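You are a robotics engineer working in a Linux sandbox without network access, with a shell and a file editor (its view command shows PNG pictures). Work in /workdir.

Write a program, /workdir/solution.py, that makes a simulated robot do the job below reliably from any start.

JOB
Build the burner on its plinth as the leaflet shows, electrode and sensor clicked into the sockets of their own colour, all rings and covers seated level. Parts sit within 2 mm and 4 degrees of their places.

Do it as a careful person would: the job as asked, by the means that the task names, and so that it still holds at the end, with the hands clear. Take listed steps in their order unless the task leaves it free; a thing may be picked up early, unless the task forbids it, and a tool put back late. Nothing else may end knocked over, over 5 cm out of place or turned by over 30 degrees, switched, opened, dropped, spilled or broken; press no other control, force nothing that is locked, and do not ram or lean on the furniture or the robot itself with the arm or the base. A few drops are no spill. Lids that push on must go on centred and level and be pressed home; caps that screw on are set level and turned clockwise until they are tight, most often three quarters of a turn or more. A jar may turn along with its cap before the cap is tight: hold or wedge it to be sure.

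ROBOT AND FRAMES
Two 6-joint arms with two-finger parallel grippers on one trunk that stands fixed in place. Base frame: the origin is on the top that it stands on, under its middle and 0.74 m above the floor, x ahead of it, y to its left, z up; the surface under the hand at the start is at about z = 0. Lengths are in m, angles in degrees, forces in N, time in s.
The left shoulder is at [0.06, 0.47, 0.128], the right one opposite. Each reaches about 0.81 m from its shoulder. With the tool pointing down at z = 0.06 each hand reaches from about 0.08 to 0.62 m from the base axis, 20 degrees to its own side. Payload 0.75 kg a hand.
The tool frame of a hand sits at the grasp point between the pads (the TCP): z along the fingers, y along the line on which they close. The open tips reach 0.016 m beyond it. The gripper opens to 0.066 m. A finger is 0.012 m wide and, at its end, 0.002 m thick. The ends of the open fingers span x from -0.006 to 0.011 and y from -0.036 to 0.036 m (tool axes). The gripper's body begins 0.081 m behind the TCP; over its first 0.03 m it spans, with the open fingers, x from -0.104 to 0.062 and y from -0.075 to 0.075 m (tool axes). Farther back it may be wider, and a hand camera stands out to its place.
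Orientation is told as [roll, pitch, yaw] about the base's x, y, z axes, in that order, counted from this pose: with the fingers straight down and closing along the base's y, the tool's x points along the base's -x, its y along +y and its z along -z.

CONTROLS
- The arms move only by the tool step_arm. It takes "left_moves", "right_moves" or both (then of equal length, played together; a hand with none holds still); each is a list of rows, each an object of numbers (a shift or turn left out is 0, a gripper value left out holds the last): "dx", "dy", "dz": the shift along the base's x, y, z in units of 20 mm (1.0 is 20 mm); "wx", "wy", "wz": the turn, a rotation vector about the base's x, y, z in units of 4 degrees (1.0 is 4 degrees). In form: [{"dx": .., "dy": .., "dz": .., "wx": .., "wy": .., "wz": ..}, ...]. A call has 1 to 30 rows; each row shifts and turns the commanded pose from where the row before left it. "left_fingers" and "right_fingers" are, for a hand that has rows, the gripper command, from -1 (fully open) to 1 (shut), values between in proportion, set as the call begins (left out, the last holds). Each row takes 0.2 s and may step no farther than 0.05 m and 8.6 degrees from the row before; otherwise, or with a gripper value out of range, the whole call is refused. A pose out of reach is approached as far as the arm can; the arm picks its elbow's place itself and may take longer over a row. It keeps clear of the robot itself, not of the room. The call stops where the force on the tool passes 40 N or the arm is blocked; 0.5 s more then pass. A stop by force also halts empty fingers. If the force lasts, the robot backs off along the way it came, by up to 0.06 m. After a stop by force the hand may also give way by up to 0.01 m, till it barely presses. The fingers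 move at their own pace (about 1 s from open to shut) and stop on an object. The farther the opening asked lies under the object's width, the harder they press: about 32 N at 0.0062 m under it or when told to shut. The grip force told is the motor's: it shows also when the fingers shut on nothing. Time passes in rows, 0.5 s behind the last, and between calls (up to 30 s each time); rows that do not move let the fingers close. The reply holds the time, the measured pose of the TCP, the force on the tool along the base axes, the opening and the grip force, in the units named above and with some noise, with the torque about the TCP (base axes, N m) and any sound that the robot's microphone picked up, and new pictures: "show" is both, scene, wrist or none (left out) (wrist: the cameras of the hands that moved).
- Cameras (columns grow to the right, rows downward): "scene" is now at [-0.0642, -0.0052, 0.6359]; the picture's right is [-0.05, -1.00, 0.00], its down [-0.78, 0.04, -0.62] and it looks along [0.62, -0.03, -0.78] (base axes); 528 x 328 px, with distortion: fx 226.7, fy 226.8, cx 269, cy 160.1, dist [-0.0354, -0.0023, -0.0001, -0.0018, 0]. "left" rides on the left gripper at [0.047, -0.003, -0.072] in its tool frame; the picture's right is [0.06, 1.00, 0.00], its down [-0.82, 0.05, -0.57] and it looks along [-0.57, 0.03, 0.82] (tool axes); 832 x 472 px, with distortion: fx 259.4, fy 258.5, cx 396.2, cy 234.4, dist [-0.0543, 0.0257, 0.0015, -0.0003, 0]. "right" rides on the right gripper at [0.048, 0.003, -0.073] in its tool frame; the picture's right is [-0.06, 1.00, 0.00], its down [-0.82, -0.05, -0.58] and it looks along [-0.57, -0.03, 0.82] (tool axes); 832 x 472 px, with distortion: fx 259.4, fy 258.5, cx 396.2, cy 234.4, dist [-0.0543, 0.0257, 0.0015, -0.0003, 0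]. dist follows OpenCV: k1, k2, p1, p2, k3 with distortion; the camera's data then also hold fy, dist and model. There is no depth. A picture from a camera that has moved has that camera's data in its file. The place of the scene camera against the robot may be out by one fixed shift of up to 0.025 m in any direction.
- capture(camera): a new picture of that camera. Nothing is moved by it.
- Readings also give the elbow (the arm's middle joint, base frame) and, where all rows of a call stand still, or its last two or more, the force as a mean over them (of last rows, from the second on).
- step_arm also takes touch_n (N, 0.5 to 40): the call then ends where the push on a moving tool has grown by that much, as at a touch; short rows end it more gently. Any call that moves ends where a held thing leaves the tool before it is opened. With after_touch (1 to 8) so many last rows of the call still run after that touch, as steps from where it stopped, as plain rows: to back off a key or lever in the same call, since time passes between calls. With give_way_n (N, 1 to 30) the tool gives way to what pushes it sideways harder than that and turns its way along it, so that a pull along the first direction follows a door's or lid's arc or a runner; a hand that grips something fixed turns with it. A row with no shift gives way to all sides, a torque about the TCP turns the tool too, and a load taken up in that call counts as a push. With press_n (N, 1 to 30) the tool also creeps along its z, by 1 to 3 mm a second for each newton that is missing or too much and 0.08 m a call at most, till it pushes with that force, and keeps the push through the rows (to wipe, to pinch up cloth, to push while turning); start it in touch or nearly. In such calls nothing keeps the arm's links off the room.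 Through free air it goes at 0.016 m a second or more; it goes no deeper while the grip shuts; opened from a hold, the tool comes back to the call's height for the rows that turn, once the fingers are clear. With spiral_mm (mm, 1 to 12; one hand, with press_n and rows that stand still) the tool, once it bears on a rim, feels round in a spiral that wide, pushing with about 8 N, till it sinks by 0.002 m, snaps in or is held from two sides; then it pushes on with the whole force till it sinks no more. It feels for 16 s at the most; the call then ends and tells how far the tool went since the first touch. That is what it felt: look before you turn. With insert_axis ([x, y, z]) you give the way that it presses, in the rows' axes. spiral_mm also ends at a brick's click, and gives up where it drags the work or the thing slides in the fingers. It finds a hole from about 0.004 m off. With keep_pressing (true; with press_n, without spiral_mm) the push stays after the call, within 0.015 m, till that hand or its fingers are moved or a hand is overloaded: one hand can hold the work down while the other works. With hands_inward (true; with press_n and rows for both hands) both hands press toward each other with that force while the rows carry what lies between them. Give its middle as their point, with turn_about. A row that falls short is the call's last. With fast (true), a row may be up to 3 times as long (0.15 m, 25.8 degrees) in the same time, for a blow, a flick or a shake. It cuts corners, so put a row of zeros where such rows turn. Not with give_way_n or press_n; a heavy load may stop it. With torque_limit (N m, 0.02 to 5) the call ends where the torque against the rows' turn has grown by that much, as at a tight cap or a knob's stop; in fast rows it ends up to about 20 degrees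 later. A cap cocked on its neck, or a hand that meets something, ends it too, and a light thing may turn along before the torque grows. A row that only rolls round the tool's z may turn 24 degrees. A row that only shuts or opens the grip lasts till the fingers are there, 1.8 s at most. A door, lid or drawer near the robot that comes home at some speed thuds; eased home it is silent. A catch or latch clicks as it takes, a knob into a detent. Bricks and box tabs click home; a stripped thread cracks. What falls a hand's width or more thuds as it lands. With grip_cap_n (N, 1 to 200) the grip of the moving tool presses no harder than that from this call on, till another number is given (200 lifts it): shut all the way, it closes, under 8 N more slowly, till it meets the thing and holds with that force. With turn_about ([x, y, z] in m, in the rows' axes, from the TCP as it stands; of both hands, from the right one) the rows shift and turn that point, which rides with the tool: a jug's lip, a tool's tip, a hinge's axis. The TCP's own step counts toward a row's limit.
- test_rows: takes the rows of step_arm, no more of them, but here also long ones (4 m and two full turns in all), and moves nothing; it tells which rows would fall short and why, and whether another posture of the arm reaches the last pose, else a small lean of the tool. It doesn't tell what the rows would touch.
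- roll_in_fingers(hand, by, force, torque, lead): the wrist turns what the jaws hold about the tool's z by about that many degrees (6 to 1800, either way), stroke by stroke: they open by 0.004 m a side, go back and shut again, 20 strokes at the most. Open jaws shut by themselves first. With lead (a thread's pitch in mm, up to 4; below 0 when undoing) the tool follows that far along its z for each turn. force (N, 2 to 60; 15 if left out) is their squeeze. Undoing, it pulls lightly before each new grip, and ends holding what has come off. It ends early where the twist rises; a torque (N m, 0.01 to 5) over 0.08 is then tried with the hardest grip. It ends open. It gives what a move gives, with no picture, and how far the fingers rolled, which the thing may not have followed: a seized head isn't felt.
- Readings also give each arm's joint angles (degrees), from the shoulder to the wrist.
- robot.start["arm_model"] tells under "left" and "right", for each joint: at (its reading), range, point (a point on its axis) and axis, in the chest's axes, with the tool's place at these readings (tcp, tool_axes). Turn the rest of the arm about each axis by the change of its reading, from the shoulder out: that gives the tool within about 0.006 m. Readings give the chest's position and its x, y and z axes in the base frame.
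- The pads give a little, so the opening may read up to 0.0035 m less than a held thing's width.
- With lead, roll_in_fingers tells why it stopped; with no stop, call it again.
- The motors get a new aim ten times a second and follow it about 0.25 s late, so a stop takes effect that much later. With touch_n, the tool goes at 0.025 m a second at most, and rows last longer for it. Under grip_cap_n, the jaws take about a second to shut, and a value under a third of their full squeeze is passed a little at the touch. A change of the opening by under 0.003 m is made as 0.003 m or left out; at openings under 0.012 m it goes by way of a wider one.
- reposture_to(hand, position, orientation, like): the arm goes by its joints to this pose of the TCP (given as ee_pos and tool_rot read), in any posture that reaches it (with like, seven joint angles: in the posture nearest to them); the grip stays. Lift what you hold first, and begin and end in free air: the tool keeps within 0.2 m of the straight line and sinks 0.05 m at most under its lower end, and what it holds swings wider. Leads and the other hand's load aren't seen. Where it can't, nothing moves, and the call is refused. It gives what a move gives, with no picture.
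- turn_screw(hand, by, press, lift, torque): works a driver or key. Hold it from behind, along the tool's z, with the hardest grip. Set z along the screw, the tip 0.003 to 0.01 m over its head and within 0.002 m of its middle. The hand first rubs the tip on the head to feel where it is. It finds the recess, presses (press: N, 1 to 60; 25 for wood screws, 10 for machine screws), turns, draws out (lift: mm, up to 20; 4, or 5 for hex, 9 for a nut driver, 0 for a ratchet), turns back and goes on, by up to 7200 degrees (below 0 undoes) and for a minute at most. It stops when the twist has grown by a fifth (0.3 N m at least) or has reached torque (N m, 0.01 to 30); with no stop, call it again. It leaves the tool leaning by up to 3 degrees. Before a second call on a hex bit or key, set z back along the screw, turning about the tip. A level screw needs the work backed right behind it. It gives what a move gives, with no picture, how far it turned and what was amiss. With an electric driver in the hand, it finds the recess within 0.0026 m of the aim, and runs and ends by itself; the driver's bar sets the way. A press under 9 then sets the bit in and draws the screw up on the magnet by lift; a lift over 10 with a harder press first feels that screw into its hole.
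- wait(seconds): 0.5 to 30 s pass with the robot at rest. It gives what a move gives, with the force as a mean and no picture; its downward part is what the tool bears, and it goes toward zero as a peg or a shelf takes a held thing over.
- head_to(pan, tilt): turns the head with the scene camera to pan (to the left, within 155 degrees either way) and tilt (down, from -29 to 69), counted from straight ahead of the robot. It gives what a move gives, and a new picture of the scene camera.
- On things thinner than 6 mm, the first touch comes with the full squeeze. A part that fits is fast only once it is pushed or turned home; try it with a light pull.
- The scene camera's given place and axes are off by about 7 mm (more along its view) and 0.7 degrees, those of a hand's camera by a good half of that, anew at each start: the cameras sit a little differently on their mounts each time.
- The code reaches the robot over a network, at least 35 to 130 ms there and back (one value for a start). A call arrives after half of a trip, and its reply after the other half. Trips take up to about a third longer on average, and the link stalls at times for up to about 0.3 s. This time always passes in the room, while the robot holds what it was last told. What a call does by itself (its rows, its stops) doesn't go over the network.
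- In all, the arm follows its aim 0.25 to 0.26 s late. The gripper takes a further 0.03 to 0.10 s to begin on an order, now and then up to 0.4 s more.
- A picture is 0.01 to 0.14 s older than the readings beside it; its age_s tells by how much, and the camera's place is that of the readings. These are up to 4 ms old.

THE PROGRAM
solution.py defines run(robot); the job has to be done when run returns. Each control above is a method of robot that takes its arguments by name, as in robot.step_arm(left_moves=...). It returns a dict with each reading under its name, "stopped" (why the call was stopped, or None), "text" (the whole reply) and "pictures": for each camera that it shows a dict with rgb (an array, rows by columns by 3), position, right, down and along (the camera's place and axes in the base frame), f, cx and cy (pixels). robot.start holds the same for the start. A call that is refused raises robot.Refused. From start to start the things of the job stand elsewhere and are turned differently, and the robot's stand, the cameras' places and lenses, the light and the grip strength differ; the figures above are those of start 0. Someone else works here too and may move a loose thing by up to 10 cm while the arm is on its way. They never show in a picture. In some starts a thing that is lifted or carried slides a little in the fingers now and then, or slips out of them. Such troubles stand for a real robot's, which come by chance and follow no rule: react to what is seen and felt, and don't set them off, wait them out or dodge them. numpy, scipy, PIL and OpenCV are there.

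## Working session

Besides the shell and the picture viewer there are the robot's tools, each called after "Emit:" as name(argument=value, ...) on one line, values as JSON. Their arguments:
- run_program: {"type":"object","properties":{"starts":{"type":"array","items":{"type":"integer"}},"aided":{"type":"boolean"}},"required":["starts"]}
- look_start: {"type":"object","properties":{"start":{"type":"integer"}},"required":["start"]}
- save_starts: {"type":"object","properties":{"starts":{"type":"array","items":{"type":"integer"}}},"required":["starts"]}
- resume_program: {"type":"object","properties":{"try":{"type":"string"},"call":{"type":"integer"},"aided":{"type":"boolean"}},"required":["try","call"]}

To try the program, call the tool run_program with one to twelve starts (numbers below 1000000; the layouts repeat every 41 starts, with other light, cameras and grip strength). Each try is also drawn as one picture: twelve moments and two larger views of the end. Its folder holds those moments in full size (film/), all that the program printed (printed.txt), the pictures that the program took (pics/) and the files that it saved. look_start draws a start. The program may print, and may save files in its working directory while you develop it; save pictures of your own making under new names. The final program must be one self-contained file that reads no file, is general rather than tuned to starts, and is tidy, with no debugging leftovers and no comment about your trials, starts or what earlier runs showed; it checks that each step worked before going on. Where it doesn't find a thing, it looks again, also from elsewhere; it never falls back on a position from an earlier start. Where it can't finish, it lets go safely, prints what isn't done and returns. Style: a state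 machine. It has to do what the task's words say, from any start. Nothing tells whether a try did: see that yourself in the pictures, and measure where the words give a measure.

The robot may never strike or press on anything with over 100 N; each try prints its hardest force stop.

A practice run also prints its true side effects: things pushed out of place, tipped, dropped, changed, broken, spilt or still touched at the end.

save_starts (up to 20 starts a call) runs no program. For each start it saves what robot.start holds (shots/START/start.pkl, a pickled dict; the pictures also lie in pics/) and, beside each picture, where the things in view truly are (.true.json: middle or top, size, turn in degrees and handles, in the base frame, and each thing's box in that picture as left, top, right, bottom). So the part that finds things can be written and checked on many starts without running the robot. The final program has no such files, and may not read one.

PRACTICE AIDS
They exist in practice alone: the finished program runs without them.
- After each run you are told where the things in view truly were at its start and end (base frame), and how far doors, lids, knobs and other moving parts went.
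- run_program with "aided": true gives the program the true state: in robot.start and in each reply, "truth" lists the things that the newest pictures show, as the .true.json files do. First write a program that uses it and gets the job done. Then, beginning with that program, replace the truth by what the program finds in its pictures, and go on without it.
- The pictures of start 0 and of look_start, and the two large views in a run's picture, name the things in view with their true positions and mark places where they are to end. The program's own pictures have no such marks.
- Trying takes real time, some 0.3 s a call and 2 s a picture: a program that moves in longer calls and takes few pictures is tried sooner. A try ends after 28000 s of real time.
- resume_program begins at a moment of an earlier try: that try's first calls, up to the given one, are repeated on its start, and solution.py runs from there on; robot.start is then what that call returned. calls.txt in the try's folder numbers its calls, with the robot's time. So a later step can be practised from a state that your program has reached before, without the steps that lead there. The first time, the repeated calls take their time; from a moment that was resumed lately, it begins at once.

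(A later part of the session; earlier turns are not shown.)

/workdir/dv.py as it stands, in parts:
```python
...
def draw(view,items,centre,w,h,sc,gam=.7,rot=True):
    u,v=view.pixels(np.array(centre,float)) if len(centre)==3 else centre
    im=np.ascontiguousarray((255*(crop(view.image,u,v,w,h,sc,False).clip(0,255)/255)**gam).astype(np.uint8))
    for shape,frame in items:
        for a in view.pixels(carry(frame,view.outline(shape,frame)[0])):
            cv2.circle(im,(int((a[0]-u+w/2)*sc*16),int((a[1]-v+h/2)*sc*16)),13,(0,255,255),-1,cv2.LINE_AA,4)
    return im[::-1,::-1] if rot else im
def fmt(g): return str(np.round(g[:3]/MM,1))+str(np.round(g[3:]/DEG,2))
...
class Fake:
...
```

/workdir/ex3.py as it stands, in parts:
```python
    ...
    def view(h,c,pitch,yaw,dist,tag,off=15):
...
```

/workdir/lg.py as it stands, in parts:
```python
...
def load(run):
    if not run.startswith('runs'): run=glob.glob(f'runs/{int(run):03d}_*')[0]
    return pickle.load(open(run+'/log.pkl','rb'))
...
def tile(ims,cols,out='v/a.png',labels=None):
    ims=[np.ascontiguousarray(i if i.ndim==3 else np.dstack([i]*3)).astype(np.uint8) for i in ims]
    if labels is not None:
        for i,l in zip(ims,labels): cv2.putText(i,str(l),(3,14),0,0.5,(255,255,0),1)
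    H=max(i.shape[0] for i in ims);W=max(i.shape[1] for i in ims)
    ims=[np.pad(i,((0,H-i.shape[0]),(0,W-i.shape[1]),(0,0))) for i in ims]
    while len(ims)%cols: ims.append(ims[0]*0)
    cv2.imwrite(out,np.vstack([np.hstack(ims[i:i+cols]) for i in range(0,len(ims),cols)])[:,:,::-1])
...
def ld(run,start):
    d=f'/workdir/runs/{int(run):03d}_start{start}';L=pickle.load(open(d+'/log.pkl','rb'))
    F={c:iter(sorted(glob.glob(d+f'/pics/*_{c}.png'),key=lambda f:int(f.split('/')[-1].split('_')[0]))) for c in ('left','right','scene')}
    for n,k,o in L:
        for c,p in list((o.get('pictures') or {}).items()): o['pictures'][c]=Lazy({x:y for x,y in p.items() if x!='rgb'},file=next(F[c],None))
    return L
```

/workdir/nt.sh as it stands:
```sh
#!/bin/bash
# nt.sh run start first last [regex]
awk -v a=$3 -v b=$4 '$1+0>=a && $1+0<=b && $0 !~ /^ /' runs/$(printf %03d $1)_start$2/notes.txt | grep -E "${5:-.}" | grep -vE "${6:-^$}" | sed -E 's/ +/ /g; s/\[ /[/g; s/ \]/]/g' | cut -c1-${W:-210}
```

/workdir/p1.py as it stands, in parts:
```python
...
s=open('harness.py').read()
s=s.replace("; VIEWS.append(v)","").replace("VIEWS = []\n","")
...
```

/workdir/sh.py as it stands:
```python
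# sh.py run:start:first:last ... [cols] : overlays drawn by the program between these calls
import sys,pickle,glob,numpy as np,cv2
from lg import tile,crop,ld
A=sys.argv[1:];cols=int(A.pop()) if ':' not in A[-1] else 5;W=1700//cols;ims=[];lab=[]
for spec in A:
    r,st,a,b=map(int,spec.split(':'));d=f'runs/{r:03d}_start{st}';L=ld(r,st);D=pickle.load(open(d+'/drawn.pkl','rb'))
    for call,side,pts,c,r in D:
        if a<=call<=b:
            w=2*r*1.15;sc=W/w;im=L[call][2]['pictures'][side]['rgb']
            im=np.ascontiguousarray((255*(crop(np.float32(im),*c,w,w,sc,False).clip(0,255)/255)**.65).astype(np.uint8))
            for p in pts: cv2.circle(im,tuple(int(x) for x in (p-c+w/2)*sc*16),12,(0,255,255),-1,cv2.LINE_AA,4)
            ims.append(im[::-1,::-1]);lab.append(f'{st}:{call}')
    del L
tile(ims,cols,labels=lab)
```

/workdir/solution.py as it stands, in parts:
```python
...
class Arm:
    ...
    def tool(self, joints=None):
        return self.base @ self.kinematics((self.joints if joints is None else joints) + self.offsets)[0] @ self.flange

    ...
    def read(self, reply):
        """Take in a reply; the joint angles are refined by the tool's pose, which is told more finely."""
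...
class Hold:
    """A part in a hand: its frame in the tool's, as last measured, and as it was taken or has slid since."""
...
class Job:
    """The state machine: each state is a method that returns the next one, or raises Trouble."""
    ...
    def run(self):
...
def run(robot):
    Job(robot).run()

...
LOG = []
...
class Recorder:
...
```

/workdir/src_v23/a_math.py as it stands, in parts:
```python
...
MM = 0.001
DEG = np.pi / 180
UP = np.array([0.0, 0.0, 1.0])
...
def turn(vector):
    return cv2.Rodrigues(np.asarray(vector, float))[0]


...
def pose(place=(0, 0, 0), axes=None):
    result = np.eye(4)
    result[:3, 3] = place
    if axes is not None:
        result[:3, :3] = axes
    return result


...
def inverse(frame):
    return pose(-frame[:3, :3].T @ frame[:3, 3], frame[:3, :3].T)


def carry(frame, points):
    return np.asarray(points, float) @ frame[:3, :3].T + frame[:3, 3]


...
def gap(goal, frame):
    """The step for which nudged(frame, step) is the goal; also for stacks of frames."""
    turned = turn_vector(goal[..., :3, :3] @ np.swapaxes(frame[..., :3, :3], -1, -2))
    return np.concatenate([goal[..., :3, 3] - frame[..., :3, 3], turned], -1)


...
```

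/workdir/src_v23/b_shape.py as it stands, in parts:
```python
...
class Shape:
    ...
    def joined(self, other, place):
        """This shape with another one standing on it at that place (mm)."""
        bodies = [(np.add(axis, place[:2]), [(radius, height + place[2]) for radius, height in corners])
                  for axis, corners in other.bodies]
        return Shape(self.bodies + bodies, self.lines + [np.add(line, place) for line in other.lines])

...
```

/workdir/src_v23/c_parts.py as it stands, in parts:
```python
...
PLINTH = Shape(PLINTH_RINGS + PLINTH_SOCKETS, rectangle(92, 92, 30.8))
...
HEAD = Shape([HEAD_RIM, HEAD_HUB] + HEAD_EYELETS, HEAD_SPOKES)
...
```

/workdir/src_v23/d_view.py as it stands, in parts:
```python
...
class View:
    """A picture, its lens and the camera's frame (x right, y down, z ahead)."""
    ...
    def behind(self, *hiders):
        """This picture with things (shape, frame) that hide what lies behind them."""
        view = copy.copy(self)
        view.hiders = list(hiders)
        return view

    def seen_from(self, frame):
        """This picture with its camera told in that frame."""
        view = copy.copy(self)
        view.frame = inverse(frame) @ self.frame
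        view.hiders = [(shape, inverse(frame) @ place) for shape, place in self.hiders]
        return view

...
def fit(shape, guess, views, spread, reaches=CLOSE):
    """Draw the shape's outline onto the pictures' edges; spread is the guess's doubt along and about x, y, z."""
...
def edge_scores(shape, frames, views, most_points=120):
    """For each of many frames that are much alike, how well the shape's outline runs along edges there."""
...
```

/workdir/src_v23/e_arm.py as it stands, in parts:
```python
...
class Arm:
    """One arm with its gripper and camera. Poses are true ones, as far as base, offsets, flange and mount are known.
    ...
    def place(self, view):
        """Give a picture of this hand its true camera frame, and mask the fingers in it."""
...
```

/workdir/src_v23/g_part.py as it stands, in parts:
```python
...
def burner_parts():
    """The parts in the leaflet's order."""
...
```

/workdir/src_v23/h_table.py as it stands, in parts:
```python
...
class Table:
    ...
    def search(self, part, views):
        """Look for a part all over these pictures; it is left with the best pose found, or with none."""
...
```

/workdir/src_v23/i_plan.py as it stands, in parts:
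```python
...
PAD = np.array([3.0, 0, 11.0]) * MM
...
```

View /workdir/v/a.png

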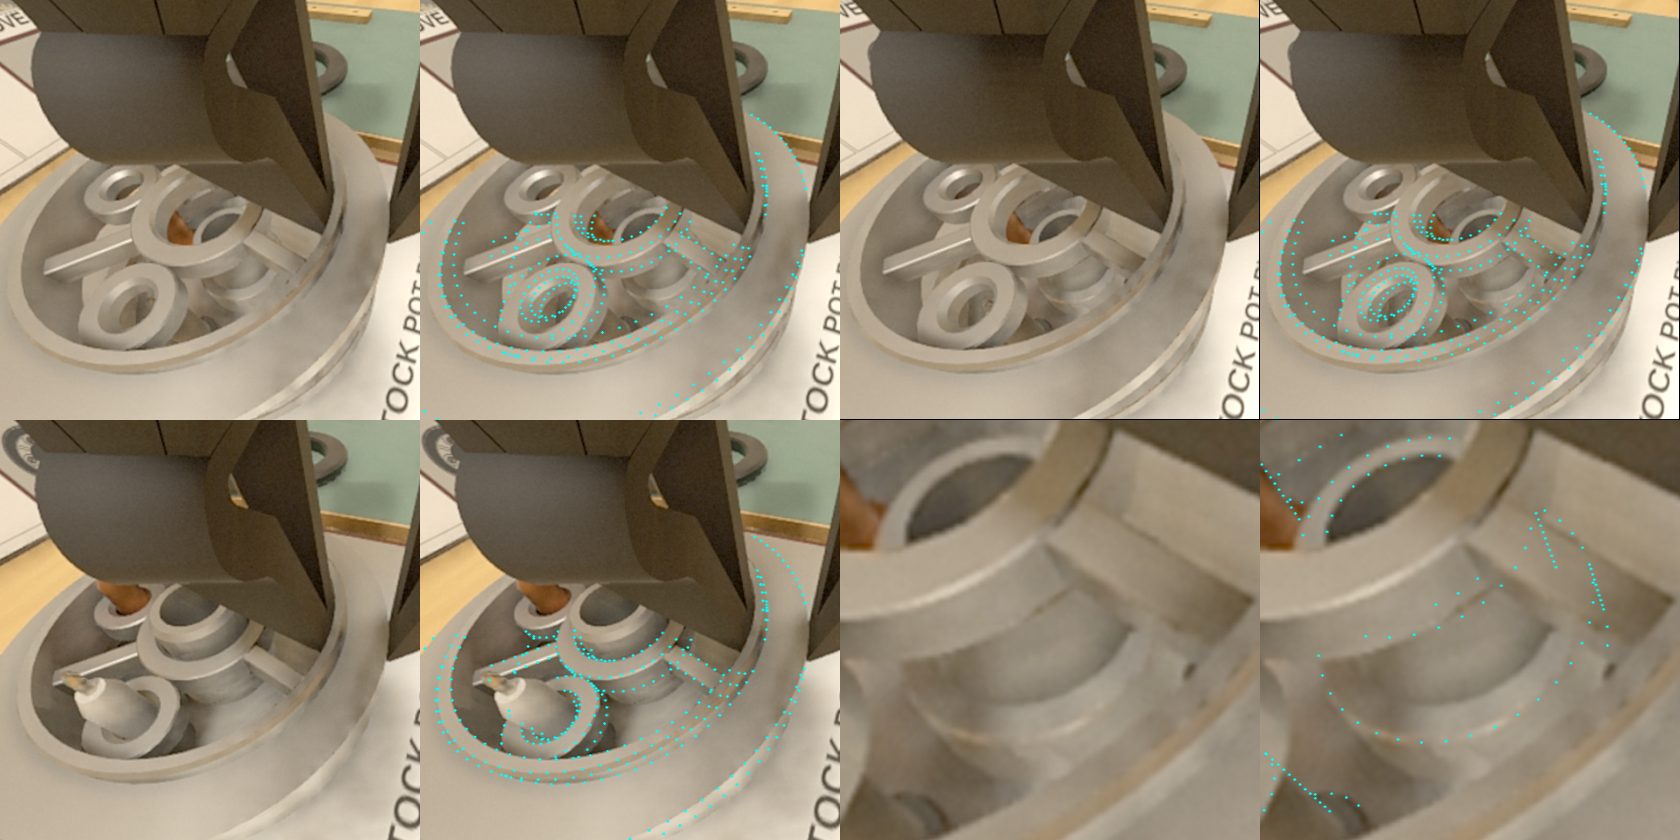

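```bash
cd /workdir; cat st.py; python3 st.py 23; cat dv.py; cat t28.py
```

```text
# stats over runs: st.py 19 20 ...
import sys,glob,re,collections,numpy as np
S=collections.defaultdict(list)
for r in sys.argv[1:]:
    for d in glob.glob(f'runs/{int(r):03d}_start*'):
        name=None
        for l in open(d+'/notes.txt'):
            m=re.search(r'== \w+ (.*)',l)
            if m: name=m.group(1)
            m=re.search(r'search (\w+ \w+) ([\d.]+)',l)
            if m: S[m.group(1),'search'].append(float(m.group(2)))
            m=re.search(r'\d (inspect|verify|hold|plinth) ([\d.]+)',l)
            if m: S[name,m.group(1)].append(float(m.group(2)))
            m=re.search(r'last look ([\d.]+) ([\d.]+)',l)
            if m: S[name,'look2'].append(float(m.group(1)));S[name,'look1'].append(float(m.group(2)))
for k in sorted(S):
    v=np.sort(S[k]);print(*k,len(v),'low',v[:5],'med',np.median(v).round(2))
black cover hold 76 low [0.2  0.2  0.23 0.24 0.29] med 0.49
black cover inspect 14 low [0.64 0.65 0.69 0.69 0.78] med 0.79
black cover look1 15 low [0.   0.41 0.46 0.62 0.62] med 0.65
black cover look2 15 low [0.34 0.47 0.55 0.59 0.6 ] med 0.63
black cover plinth 76 low [0.46 0.46 0.47 0.47 0.48] med 0.56
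black cover search 31 low [0.32 0.33 0.35 0.36 0.37] med 0.69
black cover verify 14 low [0.47 0.51 0.55 0.57 0.58] med 0.6
black ring hold 66 low [0.14 0.18 0.18 0.24 0.26] med 0.45
black ring inspect 13 low [0.42 0.45 0.45 0.46 0.48] med 0.49
black ring look1 14 low [0.2  0.27 0.36 0.37 0.41] med 0.42
black ring look2 14 low [0.34 0.4  0.41 0.42 0.43] med 0.46
black ring plinth 66 low [0.38 0.38 0.4  0.4  0.41] med 0.5
black ring search 29 low [0.5  0.51 0.52 0.52 0.52] med 0.57
black ring verify 13 low [0.45 0.47 0.49 0.51 0.52] med 0.53
brass crown hold 72 low [0.39 0.4  0.4  0.41 0.44] med 0.57
brass crown inspect 12 low [0.4  0.42 0.45 0.47 0.48] med 0.5
brass crown look1 13 low [0.38 0.46 0.48 0.51 0.52] med 0.54
brass crown look2 13 low [0.37 0.41 0.46 0.46 0.48] med 0.49
brass crown plinth 72 low [0.39 0.39 0.4  0.47 0.47] med 0.55
brass crown search 29 low [0.48 0.49 0.51 0.51 0.52] med 0.55
brass crown verify 13 low [0.39 0.46 0.49 0.49 0.5 ] med 0.5
brass ring hold 69 low [0.2  0.22 0.23 0.24 0.26] med 0.42
brass ring inspect 16 low [0.08 0.13 0.14 0.32 0.32] med 0.36
brass ring look1 12 low [0.29 0.3  0.33 0.34 0.38] med 0.41
brass ring look2 12 low [0.31 0.32 0.34 0.35 0.37] med 0.38
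brass ring plinth 69 low [0.4  0.41 0.42 0.45 0.45] med 0.53
brass ring search 28 low [0.13 0.13 0.15 0.42 0.43] med 0.49
brass ring verify 12 low [0.36 0.36 0.37 0.37 0.37] med 0.38
flame sensor hold 48 low [0.17 0.22 0.24 0.26 0.32] med 0.43
flame sensor inspect 19 low [0.33 0.34 0.34 0.34 0.34] med 0.44
flame sensor look1 19 low [0.05 0.07 0.22 0.24 0.25] med 0.49
flame sensor look2 19 low [0.   0.   0.02 0.02 0.03] med 0.43
flame sensor plinth 62 low [0.45 0.49 0.51 0.51 0.52] med 0.6
flame sensor search 21 low [0.35 0.36 0.37 0.39 0.4 ] med 0.71
flame sensor verify 14 low [0.22 0.43 0.44 0.45 0.46] med 0.48
mixing tube hold 64 low [0.14 0.28 0.29 0.45 0.46] med 0.58
mixing tube inspect 15 low [0.16 0.49 0.53 0.53 0.54] med 0.59
mixing tube look1 14 low [0.47 0.5  0.5  0.5  0.51] med 0.53
mixing tube look2 14 low [0.49 0.5  0.5  0.52 0.52] med 0.55
mixing tube plinth 64 low [0.46 0.5  0.5  0.5  0.5 ] med 0.58
mixing tube search 24 low [0.4  0.4  0.41 0.42 0.42] med 0.44
mixing tube verify 12 low [0.52 0.6  0.6  0.64 0.65] med 0.68
spark electrode hold 54 low [0.14 0.15 0.2  0.24 0.29] med 0.44
spark electrode inspect 12 low [0.41 0.43 0.45 0.49 0.51] med 0.51
spark electrode look1 12 low [0.38 0.46 0.48 0.48 0.49] med 0.5
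spark electrode look2 12 low [0.34 0.41 0.42 0.42 0.44] med 0.46
spark electrode plinth 66 low [0.47 0.49 0.49 0.5  0.51] med 0.58
spark electrode search 12 low [0.71 0.71 0.71 0.72 0.75] med 0.8
spark electrode verify 12 low [0.42 0.44 0.44 0.45 0.47] med 0.48
spoked head hold 70 low [0.18 0.18 0.18 0.19 0.19] med 0.53
spoked head inspect 12 low [0.41 0.53 0.53 0.54 0.54] med 0.57
spoked head look1 12 low [0.51 0.6  0.6  0.61 0.61] med 0.62
spoked head look2 12 low [0.48 0.54 0.57 0.58 0.59] med 0.6
spoked head plinth 70 low [0.34 0.41 0.41 0.42 0.43] med 0.53
spoked head search 24 low [0.41 0.42 0.44 0.46 0.46] med 0.5
spoked head verify 12 low [0.45 0.47 0.5  0.5  0.52] med 0.54
# development helpers on top of the solution's sources
import glob,pickle,json,sys,time,os
def trace(*a): pass
def trace_tint(s,t): s.tint=np.round(t,2)
FOUND=[]
def trace_search(p,s): FOUND.append((p,s))
def trace_draw(*a): pass
def trace_(*a): pass
def trace_view(v): pass
def trace_keep(*a): pass
def trace_spots(f):
    global SPOTS;SPOTS=f
for f in sorted(glob.glob('/workdir/src/*.py')): exec(compile(open(f).read(),f,'exec'))
from lg import load,pics,tile,crop
np.set_printoptions(precision=2,suppress=True,linewidth=170)
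def toolT(s,h): return pose(s[h+'_ee_pos'],Rotation.from_euler('xyz',s[h+'_tool_rot'],degrees=True).as_matrix()@FINGERS_DOWN)
def draw(view,items,centre,w,h,sc,gam=.7,rot=True):
    u,v=view.pixels(np.array(centre,float)) if len(centre)==3 else centre
    im=np.ascontiguousarray((255*(crop(view.image,u,v,w,h,sc,False).clip(0,255)/255)**gam).astype(np.uint8))
    for shape,frame in items:
        for a in view.pixels(carry(frame,view.outline(shape,frame)[0])):
            cv2.circle(im,(int((a[0]-u+w/2)*sc*16),int((a[1]-v+h/2)*sc*16)),13,(0,255,255),-1,cv2.LINE_AA,4)
    return im[::-1,::-1] if rot else im
def fmt(g): return str(np.round(g[:3]/MM,1))+str(np.round(g[3:]/DEG,2))
def truth0(i):
    T={}
    for f in glob.glob(f'/workdir/shots/{i}/pics/*.true.json'):
        for t in json.load(open(f))['things']: T[t['name']]=t
    return T
class Fake:
    def __init__(s,L): s.start=L[0][2]
def views_of(L,arms,first=0,last=10**6):
    V=[]
    for i,(n,k,o) in enumerate(L):
        if n=='step_arm' and o.get('pictures') and first<=i<=last:
            for c,p in o['pictures'].items():
                a=[a for a in arms if a.side==c][0];a.read(o);v=View(p);v.arm,v.joints,v.opening,v.call=a,a.joints,a.opening,i;a.place(v);V.append(v)
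    return V
from lg import ld
def bench(run,st,first=0,last=10**6):
    L=ld(run,st);b=Bench(Fake(L))
    f=f'/workdir/runs/{run:03d}_start{st}/cal.pkl'
    c,b.plinth=pickle.load(open(f if os.path.exists(f) else f'/workdir/cal/{run}_{st}.pkl','rb'))
    for a,x in zip(b.arms,c): a.set_errors(x[0]);a.mount=x[1]
    return b,views_of(L,b.arms,first,last),L
from dv import *
import dv
rn,st,first,last=map(int,sys.argv[1:5])
def trace(*a): print(*[str(x)[:150] for x in a])
dv.trace=trace
b,V,L=bench(rn,st,first,last);tb=Table(b);b.views=V;tb.assign_sockets();t=time.time()
for p in tb.parts[:int(sys.argv[5]) if len(sys.argv)>5 else 0]: p.placed=True
tb.find_plinth(V);tb.find_fixtures(V);tb.search_all(V);print(time.time()-t)
T=truth0(st%41);print({k:v['centre'] for k,v in T.items() if 'board' not in k})
```

```bash
cd /workdir; mkdir -p snaps; cat > replay.py <<'E'
# replay.py run start : replays a run's own solution on its log and dumps the inputs of every Hold.measure
import sys,pickle,os,time
import lg
rn,st=int(sys.argv[1]),int(sys.argv[2])
src=open(f'/workdir/runs/{rn:03d}_start{st}/solution.py').read()
L=lg.ld(rn,st)
os.makedirs(f'/tmp/rp{st}',exist_ok=True);os.chdir(f'/tmp/rp{st}')
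exec(compile(src,'sol','exec'))
NOTES=open('notes.txt','w')
H=[]
old=Hold.measure
def measure(s,view):
    rec=dict(call=view.call,part=s.part.name,side=s.arm.side,gripped=s.gripped,before=s.frame,tool=s.arm.tool(view.joints),cam=view.frame,mount=s.arm.mount,opening=view.opening,
             hiders=[(JOB.table.stages.index(a),b) for a,b in view.hiders],seats=[p.seat for p in JOB.table.parts],now=s.arm.tool(),hold=id(s),plinth=JOB.plinth,taken=s.taken_from)
    old(s,view);rec['after']=s.frame;H.append(rec)
Hold.measure=measure
t=time.time()
JOB=Job(Recorder(None,L))
try: JOB.run()
except BaseException as e: print('ended',repr(e))
pickle.dump(H,open(f'/workdir/snaps/holds_{rn}_{st}.pkl','wb'));print(st,len(H),len(LOG),len(L),time.time()-t)
E
export OMP_NUM_THREADS=1 OPENBLAS_NUM_THREADS=1; (for s in 60 49 80 45 52 54; do python3 replay.py 23 $s; done > o1.txt 2>&1 &) ; (for s in 56 59 63 65 69 73; do python3 replay.py 23 $s; done > o2.txt 2>&1 &); ./nt.sh 23 59 440 470; ./nt.sh 23 59 575 612
```

```text
441 646.2 swing right [3.6 1.5 8.3][0.12 -0.95 -0.09] q [24. 9. 108. 21. 61. -25.]
444 649.7 swing right [-2.2 -1.7 4.][0.26 0.13 -0.15] q [51. 9. 107. -24. 62. 23.]
445 650.5 inspect 0.52 [0.41 0.19] [0.362 0.231 0.383] [0.384 -0.229 0.011] 0.2
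445 650.5 == grasp black ring
445 650.5 plans [(0.8, 'right', 6, 34), (0.8, 'right', 6, 34), (0.8, 'right', 6, 34), (0.8, 'right', 6, 34)]
447 655.3 swing right [0.4 -0.2 7.9][0.51 -0.76 0.01] q [30. 13. 102. 0. 60. -17.]
450 658.8 last look 0.43 0.43 [0.48 0.16] [-0.4 -0.2 0.5][-0.04 0.6 -0.]
452 661.3 hover 0.1 0 drag 1.21
452 661.3 reach [-0.7 1.7 -0.1][0.09 -0.12 0.15]
453 662.3 grip 0 0.0192
453 662.3 == lift black ring
455 664.9 !! stopped in row 1 (right hand): the held thing left the tool; the commanded pose is now the measured one []
455 664.9 SETBACK the arm was stopped on its way
455 664.9 == survey black ring
457 669.5 swing right [-2.4 -4.8 -12.6][-0.07 2.52 0.04] q [18. -34. 116. -2. 95. 17.]
459 672.7 swing left [-0.3 1. 7.4][-1.11 -0.74 -0.18] q [58. 4. 81. 9. 102. 61.]
462 676.0 swing left [-0.4 0.5 -2.2][0.06 0.16 -0.14] q [47. -24. 107. 4. 101. 49.]
465 679.0 swing left [-0.9 -0.6 8.3][-0.71 -1.27 -0.07] q [32. -6. 93. 0. 96. 33.]
468 681.4 swing left [-1.4 -0.1 0.7][0.29 0.09 0.14] q [34. -11. 97. -8. 82. 35.]
470 684.6 swing left [0.4 -0.1 -5.4][0.4 1.02 0.12] q [15. -33. 117. 0. 96. 16.]
575 833.7 == verify brass crown
577 835.9 swing right [-1. -0.3 -2.2][-0.28 -0.19 0.2] q [52. 25. 72. 18. 78. -14.]
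580 839.2 swing right [1.1 0.1 1.7][0.15 -0.06 -0.67] q [73. 25. 73. -21. 78. 13.]
581 840.0 plinth 0.55 911 [-0.1 0.1 -0.2][-0.02 0.11 -0.01]
581 840.0 verify 0.53 [0.66 0.51] [0.8 -0. -0.1][-0.04 -1.59 -0.] level 0.5 [0.428 0.016 -0.193]
581 840.0 == choose brass crown
581 840.0 plans [(2.4, 'right', 18, 63), (2.5, 'right', 12, 63), (2.8, 'right', 24, 63), (2.9, 'right', 18, 63)]
581 840.0 == inspect black cover
583 844.5 swing right [0.2 1.6 -13.1][-1.34 0.58 0.57] q [45. -15. 133. 22. 61. -32.]
585 845.4 allows right hand would fall short: row 9, 10, 11 (row 9: the arm would meet the robot's body; short by 0.008 m and 4.0 degrees; no clear posture reaches the last pose from here; it does with the tool
587 847.3 swing right [-0.9 1.6 -3.][-0.8 0.56 0.33] q [58. 1. 116. 7. 75. -12.]
588 848.2 inspect 0.79 [0.4 0.27] [-0.19 0.583 -0.836] [0.179 -0.218 0.006] 30.5
588 848.2 == grasp black cover
588 848.2 plans [(2.3, 'right', 18, 63), (2.4, 'right', 12, 63), (2.8, 'right', 24, 63), (2.9, 'right', 6, 63)]
590 854.6 swing right [-1.4 -2.6 -6.7][-0.32 -1.14 -0.12] q [76. -11. 131. -14. 57. -98.]
592 856.7 !! None ["right hand out of reach, approached as far as the arm can: row 3 (row 3: the arm would meet the robot's body; short by 0.005 m and 0.0 degrees)"]
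592 856.7 SETBACK the arm was stopped on its way
592 856.7 == survey black cover
593 857.8 !! None ["right hand out of reach, approached as far as the arm can: row 2 (row 2: the arm would meet the robot's body; short by 0.01 m and 2.0 degrees)"]
594 858.6 !! None ["right hand out of reach, approached as far as the arm can: row 1 (row 1: the arm would meet the robot's body; short by 0.004 m and 3.0 degrees)"]
594 858.6 SETBACK the arm was stopped on its way
594 858.6 == survey black cover
595 859.7 !! None ["right hand out of reach, approached as far as the arm can: row 2 (row 2: the arm would meet the robot's body; short by 0.016 m and 3.0 degrees)"]
596 860.5 !! None ["right hand out of reach, approached as far as the arm can: row 1 (row 1: the arm would meet the robot's body; short by 0.004 m and 3.0 degrees)"]
596 860.5 SETBACK the arm was stopped on its way
596 860.5 == survey black cover
597 861.6 !! None ["right hand out of reach, approached as far as the arm can: row 2 (row 2: the arm would meet the robot's body; short by 0.017 m and 3.0 degrees)"]
598 862.4 !! None ["right hand out of reach, approached as far as the arm can: row 1 (row 1: the arm would meet the robot's body; short by 0.004 m and 3.0 degrees)"]
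598 862.4 SETBACK the arm was stopped on its way
598 862.4 == survey black cover
599 863.5 !! None ["right hand out of reach, approached as far as the arm can: row 2 (row 2: the arm would meet the robot's body; short by 0.016 m and 3.0 degrees)"]
600 864.3 !! None ["right hand out of reach, approached as far as the arm can: row 1 (row 1: the arm would meet the robot's body; short by 0.005 m and 3.0 degrees)"]
600 864.3 SETBACK the arm was stopped on its way
600 864.3 == survey black cover
602 872.6 swing right [2. -0.4 2.9][-1.14 2.05 -0.27] q [16. -35. 119. -1. 93. 14.]
604 875.6 swing left [-0.2 0.5 7.3][-0.87 -0.64 -0.15] q [56. -1. 87. 9. 101. 58.]
607 878.8 swing left [-0.2 2.8 -3.5][0.53 0.51 -0.13] q [42. -28. 110. 4. 102. 44.]
610 881.9 swing left [-0.7 -1. 5.2][-0.29 -1.29 0.29] q [27. -9. 95. 0. 96. 28.]
```

```bash
cd /workdir; ./nt.sh 23 69 130 225 "search|inspect|last|plans|SETB|fixt" "== "; ./nt.sh 23 69 372 425 "search fl|inspect|last|plans|SETB|fixt|hold" "== "; echo; ./nt.sh 23 56 400 545 "search brass r|inspect|last|SETB" "== "; echo; ./nt.sh 23 52 140 215 . swing
```

```text
133 216.4 plans [(1.0, 'right', 6, 24), (1.0, 'right', 6, 24), (1.1, 'right', 6, 24), (1.1, 'right', 12, 24)]
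139 225.8 inspect 0.36 [0.78 0.63] [-0.37 -0.11 -0.256] [0.379 -0.433 0.013] 1.1
139 225.8 plans [(1.0, 'right', 6, 24), (1.0, 'right', 6, 24), (1.1, 'right', 6, 24), (1.2, 'right', 6, 24)]
144 232.5 last look 0.02 0.22 [1.56 0.63] [0.5 0.1 -0.6][0.26 -0.66 0.01]
144 232.5 SETBACK it was moved
171 263.4 fixtures 3 0.31 [0.409 -0.433 -0.001]
171 263.4 search black ring 0.54 (array([0.374, -0.288, 0.017]), 0)
171 263.4 search spoked head 0.5 (array([0.378, 0.135, 0.023]), 0)
171 263.4 search brass ring 0.5 (array([0.298, 0.32 , 0.02]), 1)
171 263.4 search black cover 0.38 (array([0.175, -0.291, 0.007]), 17)
171 263.4 search brass crown 0.54 (array([0.219, -0.398, 0.021]), 1)
171 263.4 search mixing tube 0.44 (array([0.166, -0.041, 0.016]), 1)
171 263.4 search flame sensor 0.53 (array([0.378, -0.433, 0.035]), 1)
171 263.4 plans [(1.0, 'right', 6, 24), (1.0, 'right', 6, 24), (1.1, 'right', 6, 24), (1.2, 'right', 6, 24)]
177 298.1 inspect 0.36 [0.75 0.63] [0.328 -0.116 -0.012] [0.379 -0.433 0.012] 1.2
177 298.1 plans [(1.0, 'right', 6, 24), (1.0, 'right', 6, 24), (1.1, 'right', 6, 24), (1.2, 'right', 6, 24)]
182 304.9 last look 0.04 0.29 [1.51 0.65] [0.6 0.2 -1.6][0.6 -0.11 0.01]
182 304.9 SETBACK it was moved
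209 335.9 fixtures 3 0.37 [0.409 -0.433 -0.001]
209 335.9 search black ring 0.52 (array([0.374, -0.288, 0.018]), 0)
209 335.9 search spoked head 0.42 (array([0.378, 0.135, 0.021]), 1)
209 335.9 search brass ring 0.46 (array([0.298, 0.321, 0.02]), 2)
209 335.9 search black cover 0.37 (array([0.175, -0.291, 0.008]), 16)
209 335.9 search brass crown 0.54 (array([0.219, -0.398, 0.021]), 0)
209 335.9 search mixing tube 0.4 (array([0.165, -0.042, 0.017]), 3)
209 335.9 search flame sensor 0.4 (array([0.379, -0.434, 0.034]), 1)
209 335.9 plans [(1.0, 'right', 6, 24), (1.0, 'right', 6, 24), (1.1, 'right', 6, 24), (1.2, 'right', 6, 24)]
215 370.8 inspect 0.34 [0.73 0.65] [-0.15 0.533 1.422] [0.379 -0.433 0.013] 1.5
215 370.8 plans [(1.0, 'right', 6, 24), (1.0, 'right', 6, 24), (1.1, 'right', 6, 24), (1.2, 'right', 6, 24)]
220 378.2 last look 0.0 0.07 [1.64 0.65] [1.3 0.1 -3.2][0.32 0.07 0.01]
220 378.2 SETBACK it was moved
372 674.5 last look 0.02 0.24 [1.55 0.64] [0.5 0.2 -1.8][0.69 0.13 0.02]
372 674.5 SETBACK it was moved
399 705.2 fixtures 3 0.29 [0.409 -0.433 -0.]
399 705.2 search flame sensor 0.45 (array([0.378, -0.433, 0.035]), 1)
399 705.2 plans [(1.0, 'right', 6, 24), (1.0, 'right', 6, 24), (1.1, 'right', 6, 24), (1.2, 'right', 6, 24)]
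405 742.3 inspect 0.33 [0.74 0.62] [0.32 -0.058 -0.035] [0.379 -0.433 0.012] 1.7
405 742.3 plans [(1.0, 'right', 6, 24), (1.0, 'right', 6, 24), (1.1, 'right', 6, 24), (1.2, 'right', 6, 24)]
410 749.1 last look 0.26 0.39 [1.32 0.63] [0.8 -0.5 -1.4][-1.29 -0.3 -0.03]
416 757.4 hold 0.24 61 [-0.2 0.1 -0.1][0.1 0.12 -0.01] slid 0.38 [0.6 0. -2.2][0.05 1.81 -0.01]
419 762.0 hold 0.37 61 [-0.1 -0.1 -0.][0.18 0.47 -0.03] slid 0.18 [-2.6 0.2 7.1][0.43 -10. -0.02]
424 767.7 hold 0.4 60 [0.1 -0. 0.][0.02 0.44 -0.] slid 0.4 [0.1 -0. 0.][0.02 0.44 -0.]

408 562.1 inspect 0.32 [0.73 0.61] [-0.516 -0.673 0.84] [0.298 0.368 0.011] 2.0
408 562.1 SETBACK it is not where it was seen
435 592.3 search brass ring 0.15 (array([0.457, 0.062, 0.015]), 10)
442 626.5 inspect 0.13 [1.12 0.43] [0.625 -0.436 -0.128] [0.458 0.061 0.008] 11.4
442 626.5 SETBACK it is not where it was seen
469 658.1 search brass ring 0.13 (array([0.339, 0.071, 0.076]), 11)
476 689.6 inspect 0.14 [1.22 0.35] [-6.844 -9.283 20.241] [0.334 0.062 0.089] 12.1
476 689.6 SETBACK it is not where it was seen
502 720.2 search brass ring 0.13 (array([0.32 , -0.49 , 0.018]), 1)
508 750.5 inspect 0.08 [1.33 0.48] [1.793 -4.624 2.91] [0.323 -0.495 0.014] 9.3
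508 750.5 SETBACK it is not where it was seen
535 780.0 search brass ring 0.51 (array([0.3 , 0.368, 0.019]), 1)
542 807.4 inspect 0.32 [0.73 0.62] [-0.834 -0.549 -0.606] [0.299 0.367 0.011] 1.0

145 223.8 inspect 0.46 [0.74 0.64] [0.624 1.181 0.372] [0.376 -0.391 0.012] 1.1
145 223.8 == grasp flame sensor
145 223.8 plans [(1.1, 'right', 6, 24), (1.1, 'right', 6, 24), (1.2, 'right', 6, 24), (1.3, 'right', 6, 24)]
150 230.3 last look 0.43 0.49 [0.75 0.65] [0.8 -0.3 -1.6][-0.42 -0. -0.01]
153 233.9 hover -0.6 1 drag 1.1
153 233.9 reach [-0.7 -0.5 0.6][0.22 0.08 0.07]
154 235.0 grip 0 0.0088
154 235.0 == lift flame sensor
157 239.1 hold 0.51 62 [-0.2 0. -0.1][0. 1.26 -0.] slid 0.49 [0. 0.1 -0.9][0.05 0.71 -0.01]
157 239.1 == bring flame sensor
157 239.1 seats [0.2 0.2 0.2]
160 243.5 hold 0.57 62 [-0.3 0.1 -0.1][-0.11 1.11 0.01] slid 0.56 [-0. 0.1 -0.9][-0.05 0.68 0.01]
160 243.5 plinth 0.67 443 [0.1 -0. -0.1][0.04 0.06 0.1]
160 243.5 == align flame sensor
163 247.7 hover -1.5 1 drag 0.89
165 249.4 hold 0.48 61 [-0.2 -0. -0.1][-0.03 1.34 0.] slid 0.3 [0.2 0. 9.][0.21 -2.77 -0.02]
165 249.4 plinth 0.65 265 [0.2 0.3 0.3][0.01 -0.02 -0.04]
172 254.8 steer (1.8, 0.3) 3 (0.7, 0.4) 4 (0.8, 0.3) 4 (1.9, 0.8) 4 (1.5, 0.7) 4 (1.2, 0.5) 34 (1.3, 0.7) 34 [0.1 -1.3 -0.][-0.75 0.44 -0.3]
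173 255.6 hold 0.44 61 [-0.1 0. -0.1][-0.13 1.2 0.02] slid 0.38 [-1.6 0. -2.7][0.24 -3.76 -0.02]
173 255.6 plinth 0.63 287 [-0.4 -0.1 -0.1][-0.04 0.05 0.07]
173 255.6 aligned [-0.1 -2. 14.][-1.61 0.49 0.28]
173 255.6 == insert flame sensor
177 260.5 sink [0.74, 0.19, 0.51, 0.32] [0.6 0.1 4.5]
177 260.5 sunk [-0.6 0.1 0.2][-0.04 0.38 0.43]
177 260.5 == release flame sensor
178 261.5 relaxed [-0.6 -0.2 0.1][-0.16 0.43 0.36] [5.2 10.8 4.4]
179 262.4 grip 0.0242 0.0238
179 262.4 let go [0.6 0.5 -0.9][0.01 0.4 0.38] [3.4 7.7 1.6]
181 265.9 == verify flame sensor
185 268.5 allows right hand would fall short: row 7 (row 7: the arm would meet the robot's body; short by 0.005 m and 3.0 degrees; no clear posture reaches the last pose from here; it does with the tool turned 
188 271.3 plinth 0.62 1460 [0.2 -0.3 0.1][0.06 0.01 0.01]
188 271.3 verify 0.22 [1.37 0.42] [-0.1 -0.5 1.8][-0.9 0.16 -0.] level 0.47 [-0.017 -0.194 1.577]
188 271.3 SETBACK it is not on its seat
188 271.3 == survey flame sensor
214 300.7 find plinth 0.56 [-0.3 0.1 0.2][0.14 0.04 -0.07]
214 300.7 fixtures 3 0.22 [0.405 -0.393 -0.002]
214 300.7 search black ring 0.56 (array([0.407, -0.247, 0.017]), 0)
214 300.7 search spoked head 0.6 (array([0.312, 0.197, 0.023]), 0)
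214 300.7 search brass ring 0.48 (array([0.325, 0.374, 0.019]), 0)
214 300.7 search black cover 0.75 (array([0.152, -0.262, 0.005]), 3)
214 300.7 search brass crown 0.59 (array([0.314, -0.376, 0.019]), 0)
214 300.7 search mixing tube 0.52 (array([0.157, 0.163, 0.017]), 1)
214 300.7 search flame sensor 0.36 (array([0.22 , -0.048, 0.056]), 2)
214 300.7 == choose flame sensor
214 300.7 plans [(0.7, 'left', 12, 24), (0.8, 'right', 12, 24), (0.8, 'left', 18, 24), (0.8, 'left', 12, 24)]
214 300.7 == verify flame sensor
```

```bash
cd /workdir; python3 sh.py 23:69:138:145 23:69:405:416 5
```

```text
(no output)
```

View /workdir/v/a.png

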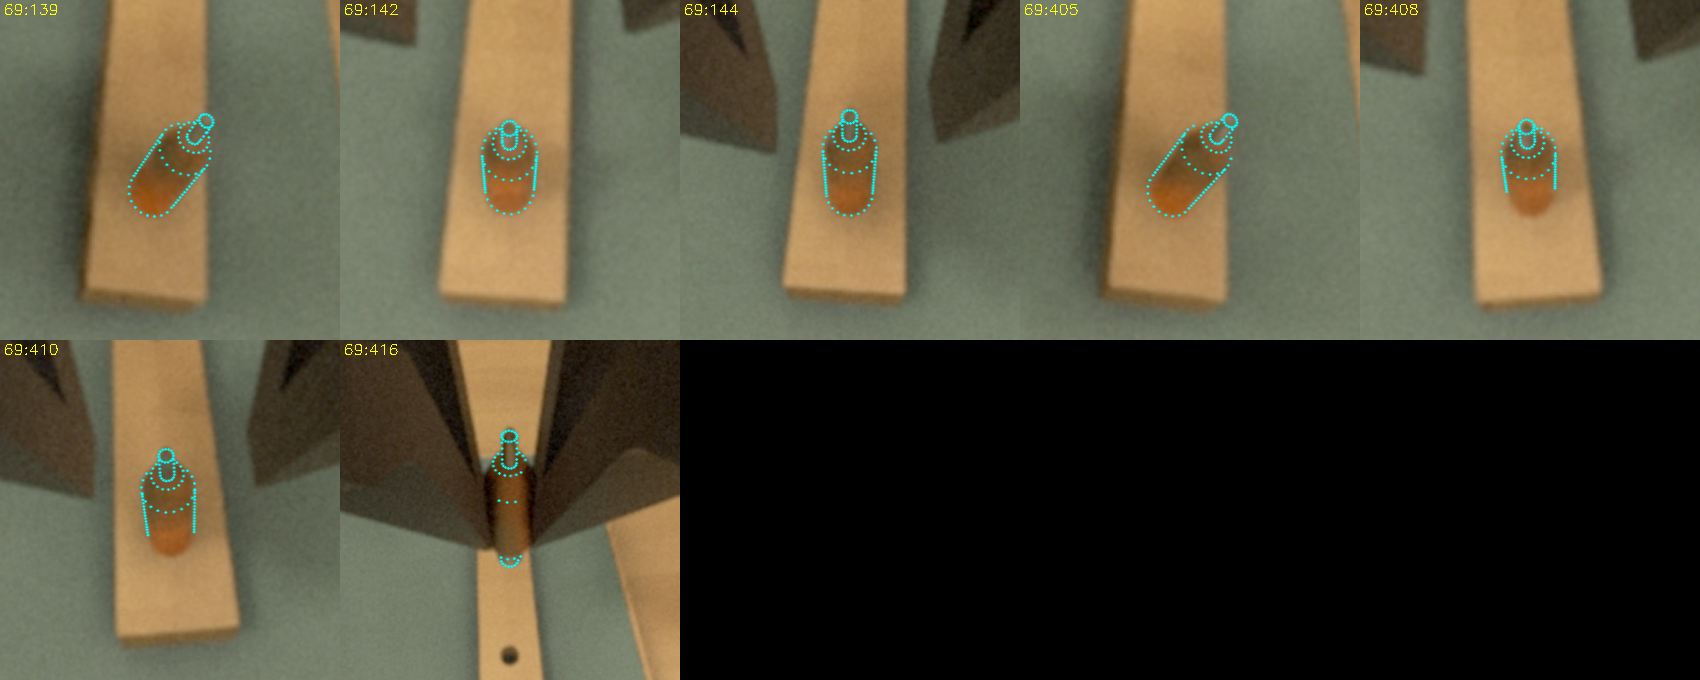

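```bash
cd /workdir; cat > st2.py <<'E'
import sys,glob,re,collections,numpy as np
S=collections.defaultdict(list)
for r in sys.argv[1:]:
    for d in glob.glob(f'runs/{int(r):03d}_start*'):
        name=None
        for l in open(d+'/notes.txt'):
            m=re.search(r'== \w+ (.*)',l)
            if m: name=m.group(1)
            m=re.search(r'\d (inspect|verify|last look) [\d. ]+ \[([^\]]*)\]',l)
            if m: S[name,m.group(1)].append([float(x) for x in m.group(2).split()])
for k in sorted(S):
    v=np.sort(S[k],0);print(*k,len(v),'light',v[:2,0],v[-3:,0],'warm',v[:2,1],v[-2:,1])
E
python3 st2.py 20 22 23; ./nt.sh 23 56 670 690 "inspect|last|SETB"; cat o1.txt o2.txt
```

```text
black cover inspect 17 light [0.34 0.36] [0.54 0.56 0.58] warm [0.17 0.19] [0.28 0.28]
black cover last look 18 light [0.28 0.3 ] [0.46 0.48 0.76] warm [0.08 0.17] [0.32 0.36]
black cover verify 17 light [0.33 0.35] [0.44 0.55 0.61] warm [0.18 0.19] [0.25 0.27]
black ring inspect 16 light [0.35 0.36] [0.41 0.41 0.42] warm [0.18 0.19] [0.25 0.3 ]
black ring last look 17 light [0.46 0.47] [0.7  0.72 0.74] warm [0.15 0.15] [0.27 0.34]
black ring verify 16 light [0.34 0.35] [0.63 0.63 0.71] warm [0.16 0.17] [0.24 0.26]
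brass crown inspect 15 light [0.5  0.51] [0.73 0.74 0.79] warm [0.44 0.45] [0.71 0.72]
brass crown last look 16 light [0.5  0.51] [0.77 0.82 1.25] warm [0.42 0.43] [0.67 0.68]
brass crown verify 16 light [0.62 0.62] [1.26 1.35 1.4 ] warm [0.42 0.42] [0.55 0.57]
brass ring inspect 19 light [0.64 0.64] [1.12 1.22 1.33] warm [0.35 0.43] [0.69 0.7 ]
brass ring last look 15 light [0.53 0.58] [0.95 0.97 1.11] warm [0.53 0.53] [0.7 0.7]
brass ring verify 15 light [0.76 0.77] [0.92 0.96 0.97] warm [0.47 0.5 ] [0.56 0.56]
flame sensor inspect 37 light [0.62 0.63] [0.77 0.77 0.78] warm [0.5  0.62] [0.7  0.72]
flame sensor last look 38 light [0.68 0.69] [1.56 1.64 1.67] warm [0.51 0.52] [0.7 0.7]
flame sensor verify 31 light [0.63 0.65] [0.79 0.87 1.37] warm [0.42 0.42] [0.53 0.54]
mixing tube inspect 26 light [0.63 0.69] [1.14 1.18 1.29] warm [0.12 0.13] [0.52 0.52]
mixing tube last look 26 light [0.51 0.57] [1.23 1.29 1.37] warm [0.11 0.15] [0.55 0.56]
mixing tube verify 23 light [0.71 0.75] [0.92 1.02 1.06] warm [0.13 0.15] [0.23 0.24]
spark electrode inspect 35 light [0.68 1.13] [1.35 1.35 1.39] warm [0.15 0.21] [0.31 0.32]
spark electrode last look 33 light [1.   1.08] [2.03 2.03 2.1 ] warm [0.15 0.21] [0.3  0.32]
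spark electrode verify 24 light [0.91 0.92] [1.87 1.9  1.95] warm [0.12 0.12] [0.23 0.24]
spoked head inspect 15 light [0.98 1.01] [1.19 1.2  1.31] warm [0.07 0.15] [0.21 0.23]
spoked head last look 15 light [0.92 1.17] [1.58 1.63 1.7 ] warm [0.08 0.11] [0.24 0.27]
spoked head verify 15 light [1.02 1.06] [1.17 1.19 1.36] warm [0.08 0.1 ] [0.17 0.19]
674 969.4 == inspect black cover
680 978.2 inspect 0.79 [0.36 0.19] [0.291 0.154 -0.52] [0.284 -0.275 0.012] 1.3
685 984.7 last look 0.34 0.0 [0.76 0.08] [0.2 0.1 -0.6][0.2 -0.28 0.]
685 984.7 SETBACK it was moved
```

```bash
cd /workdir; sleep 420; cat o1.txt o2.txt
```

```text
The burner is built.
60 40 553 553 84.20279240608215
brass crown: it does not go home
The burner is built.
49 43 573 573 84.23756313323975
The burner is built.
80 40 558 558 82.96196842193604
brass ring: it does not go home
The burner is built.
45 45 533 533 83.28653764724731
flame sensor: it is not on its seat
mixing tube: it does not go home
brass crown: it does not sit well
The burner is built.
52 47 620 620 138.61064767837524
flame sensor: the fingers do not get round it
brass ring: it is not where it was seen
brass ring: it is not where it was seen
brass ring: it is not where it was seen
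brass ring: it is not where it was seen
black cover: it was moved
black cover: it does not sit well
The burner is built.
56 44 806 806 210.01014733314514
mixing tube: it is not where it was seen
black ring: the arm was stopped on its way
black cover: the arm was stopped on its way
black cover: the arm was stopped on its way
black cover: the arm was stopped on its way
black cover: the arm was stopped on its way
black cover: the arm was stopped on its way
black cover: it does not sit well
The burner is built.
59 47 730 730 139.034104347229
setting up: the left arm could not be trued on the plinth
The burner is built.
63 38 514 514 85.7597439289093
```

```bash
cd /workdir; cat > hv.py <<'E'
from dv import *
def holds(rn,st):
    H=pickle.load(open(f'/workdir/snaps/holds_{rn}_{st}.pkl','rb'));L=ld(rn,st)
    parts=burner_parts();stages=[PLINTH]
    for p,s in zip(parts,H[0]['seats']): p.seat=s;stages.append(stages[-1].joined(p.shape,s/MM))
    arms={s:Arm(Fake(L),s) for s in ('left','right')}
    for h in H:
        def mk(h=h):
            a=arms[h['side']];a.mount=h['mount'];v=View(L[h['call']][2]['pictures'][h['side']]);v.opening=h['opening'];v.joints=a.joints;a.place(v);v.frame=h['cam'];v.call=h['call']
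            return v.behind(*[(stages[i],f) for i,f in h['hiders']]).seen_from(h['tool'])
        h['view']=mk;h['p']=[p for p in parts if p.name==h['part']][0];h['st']=st
    return H
ALL=[(23,s) for s in (49,80,45,52,54,56,59,60,63,65,69,73)]
E
cat > t29.py <<'E'
from hv import *
ims=[];lab=[]
for rn,st in ALL:
    if not os.path.exists(f'snaps/holds_{rn}_{st}.pkl'): continue
    for h in holds(rn,st):
        v=h['view']();p=h['p']
        m=fit(p.shape,h['after'],[v],[1e-5]*3+[1e-5]*3,(1.5,)).match
        if m<0.3:
            down=-UP@h['now'][:3,:3];side=np.cross((0,1,0),down)
            wall=p.grip_point[1]>0
            turns=[(side*t+np.array((0,s,0))+down*y)*DEG for t in (range(-8,9,2) if wall else [0]) for s in range(-15,16,3) for y in (range(-8,9,2) if wall else [0])]
            fr=np.array([pose(PAD+down*d*MM+side*x*MM,turn(t))@pose(-PAD)@h['gripped'] for t in turns for d in np.arange(-5,11,1.5) for x in ((-3,-1.5,0,1.5,3) if not wall or p.shape is HEAD else (0,))])
            sc=np.concatenate([edge_scores(p.shape,fr[i::4],[v]) for i in range(4)]);fr=np.concatenate([fr[i::4] for i in range(4)])
            s=max((fit(p.shape,f,[v],[MM]*3+[3*DEG]*3) for f in fr[np.argsort(-sc)[:10]]),key=lambda s:s.match)
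            g=gap(s.frame@inverse(h['gripped'])@pose(PAD),pose(PAD))
            print(st,h['call'],h['part'],round(m,2),'->',round(s.match,2),'at pad',fmt(g),flush=True)
            c=carry(h['after'],UP*p.shape.height/2);w=max(p.shape.radius*2.4,.07)*259/np.linalg.norm(c-v.frame[:3,3])
            for f in (h['after'],s.frame): ims.append(draw(v,[(p.shape,f)],c,w,w,280/w));lab.append(f"{st}:{h['call']}")
pickle.dump((ims,lab),open('v/ims.pkl','wb'))
tile(ims[:30],6,labels=lab)
E
cat o1.txt o2.txt | grep -E "^[0-9]"; python3 t29.py
```

```text
60 40 553 553 84.20279240608215
49 43 573 573 84.23756313323975
80 40 558 558 82.96196842193604
45 45 533 533 83.28653764724731
52 47 620 620 138.61064767837524
56 44 806 806 210.01014733314514
59 47 730 730 139.034104347229
63 38 514 514 85.7597439289093
49 417 black ring 0.27 -> 0.44 at pad [ 1.2  0.3 -1.1][ 0.05  0.27 -0.01]
49 430 black ring 0.24 -> 0.37 at pad [-0.6  0.3 -0.8][0.21 0.4  1.99]
49 434 black ring 0.28 -> 0.39 at pad [-0.5  0.3 -0.8][0.51 0.05 1.96]
56 157 flame sensor 0.26 -> 0.47 at pad [ 1.8  0.1 -1.9][ 0.26 -1.95 -0.02]
56 553 brass ring 0.29 -> 0.48 at pad [ 0.8  0.1 -0.5][-1.13  0.18 -2.  ]
59 499 black ring 0.28 -> 0.5 at pad [ 0.4 -0.4  1.2][ 1.89 -0.52 -2.13]
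60 274 spoked head 0.21 -> 0.58 at pad [ 0.2 -0.1 -0.7][-0.16 -0.28 -2.75]
60 277 spoked head 0.19 -> 0.54 at pad [ 0.3 -0.1 -0.8][-0.06 -0.32 -2.69]
60 285 spoked head 0.19 -> 0.53 at pad [ 0.2 -0.1 -0.9][-0.01 -0.34 -2.74]
60 293 spoked head 0.17 -> 0.53 at pad [ 0.2 -0.1 -0.9][-0.02 -0.36 -2.74]
60 296 spoked head 0.18 -> 0.54 at pad [ 0.3 -0.1 -0.8][-0.02 -0.34 -2.67]
63 494 black cover 0.29 -> 0.4 at pad [-3.   0.2 -0.1][ 0.17  4.21 -0.03]
```

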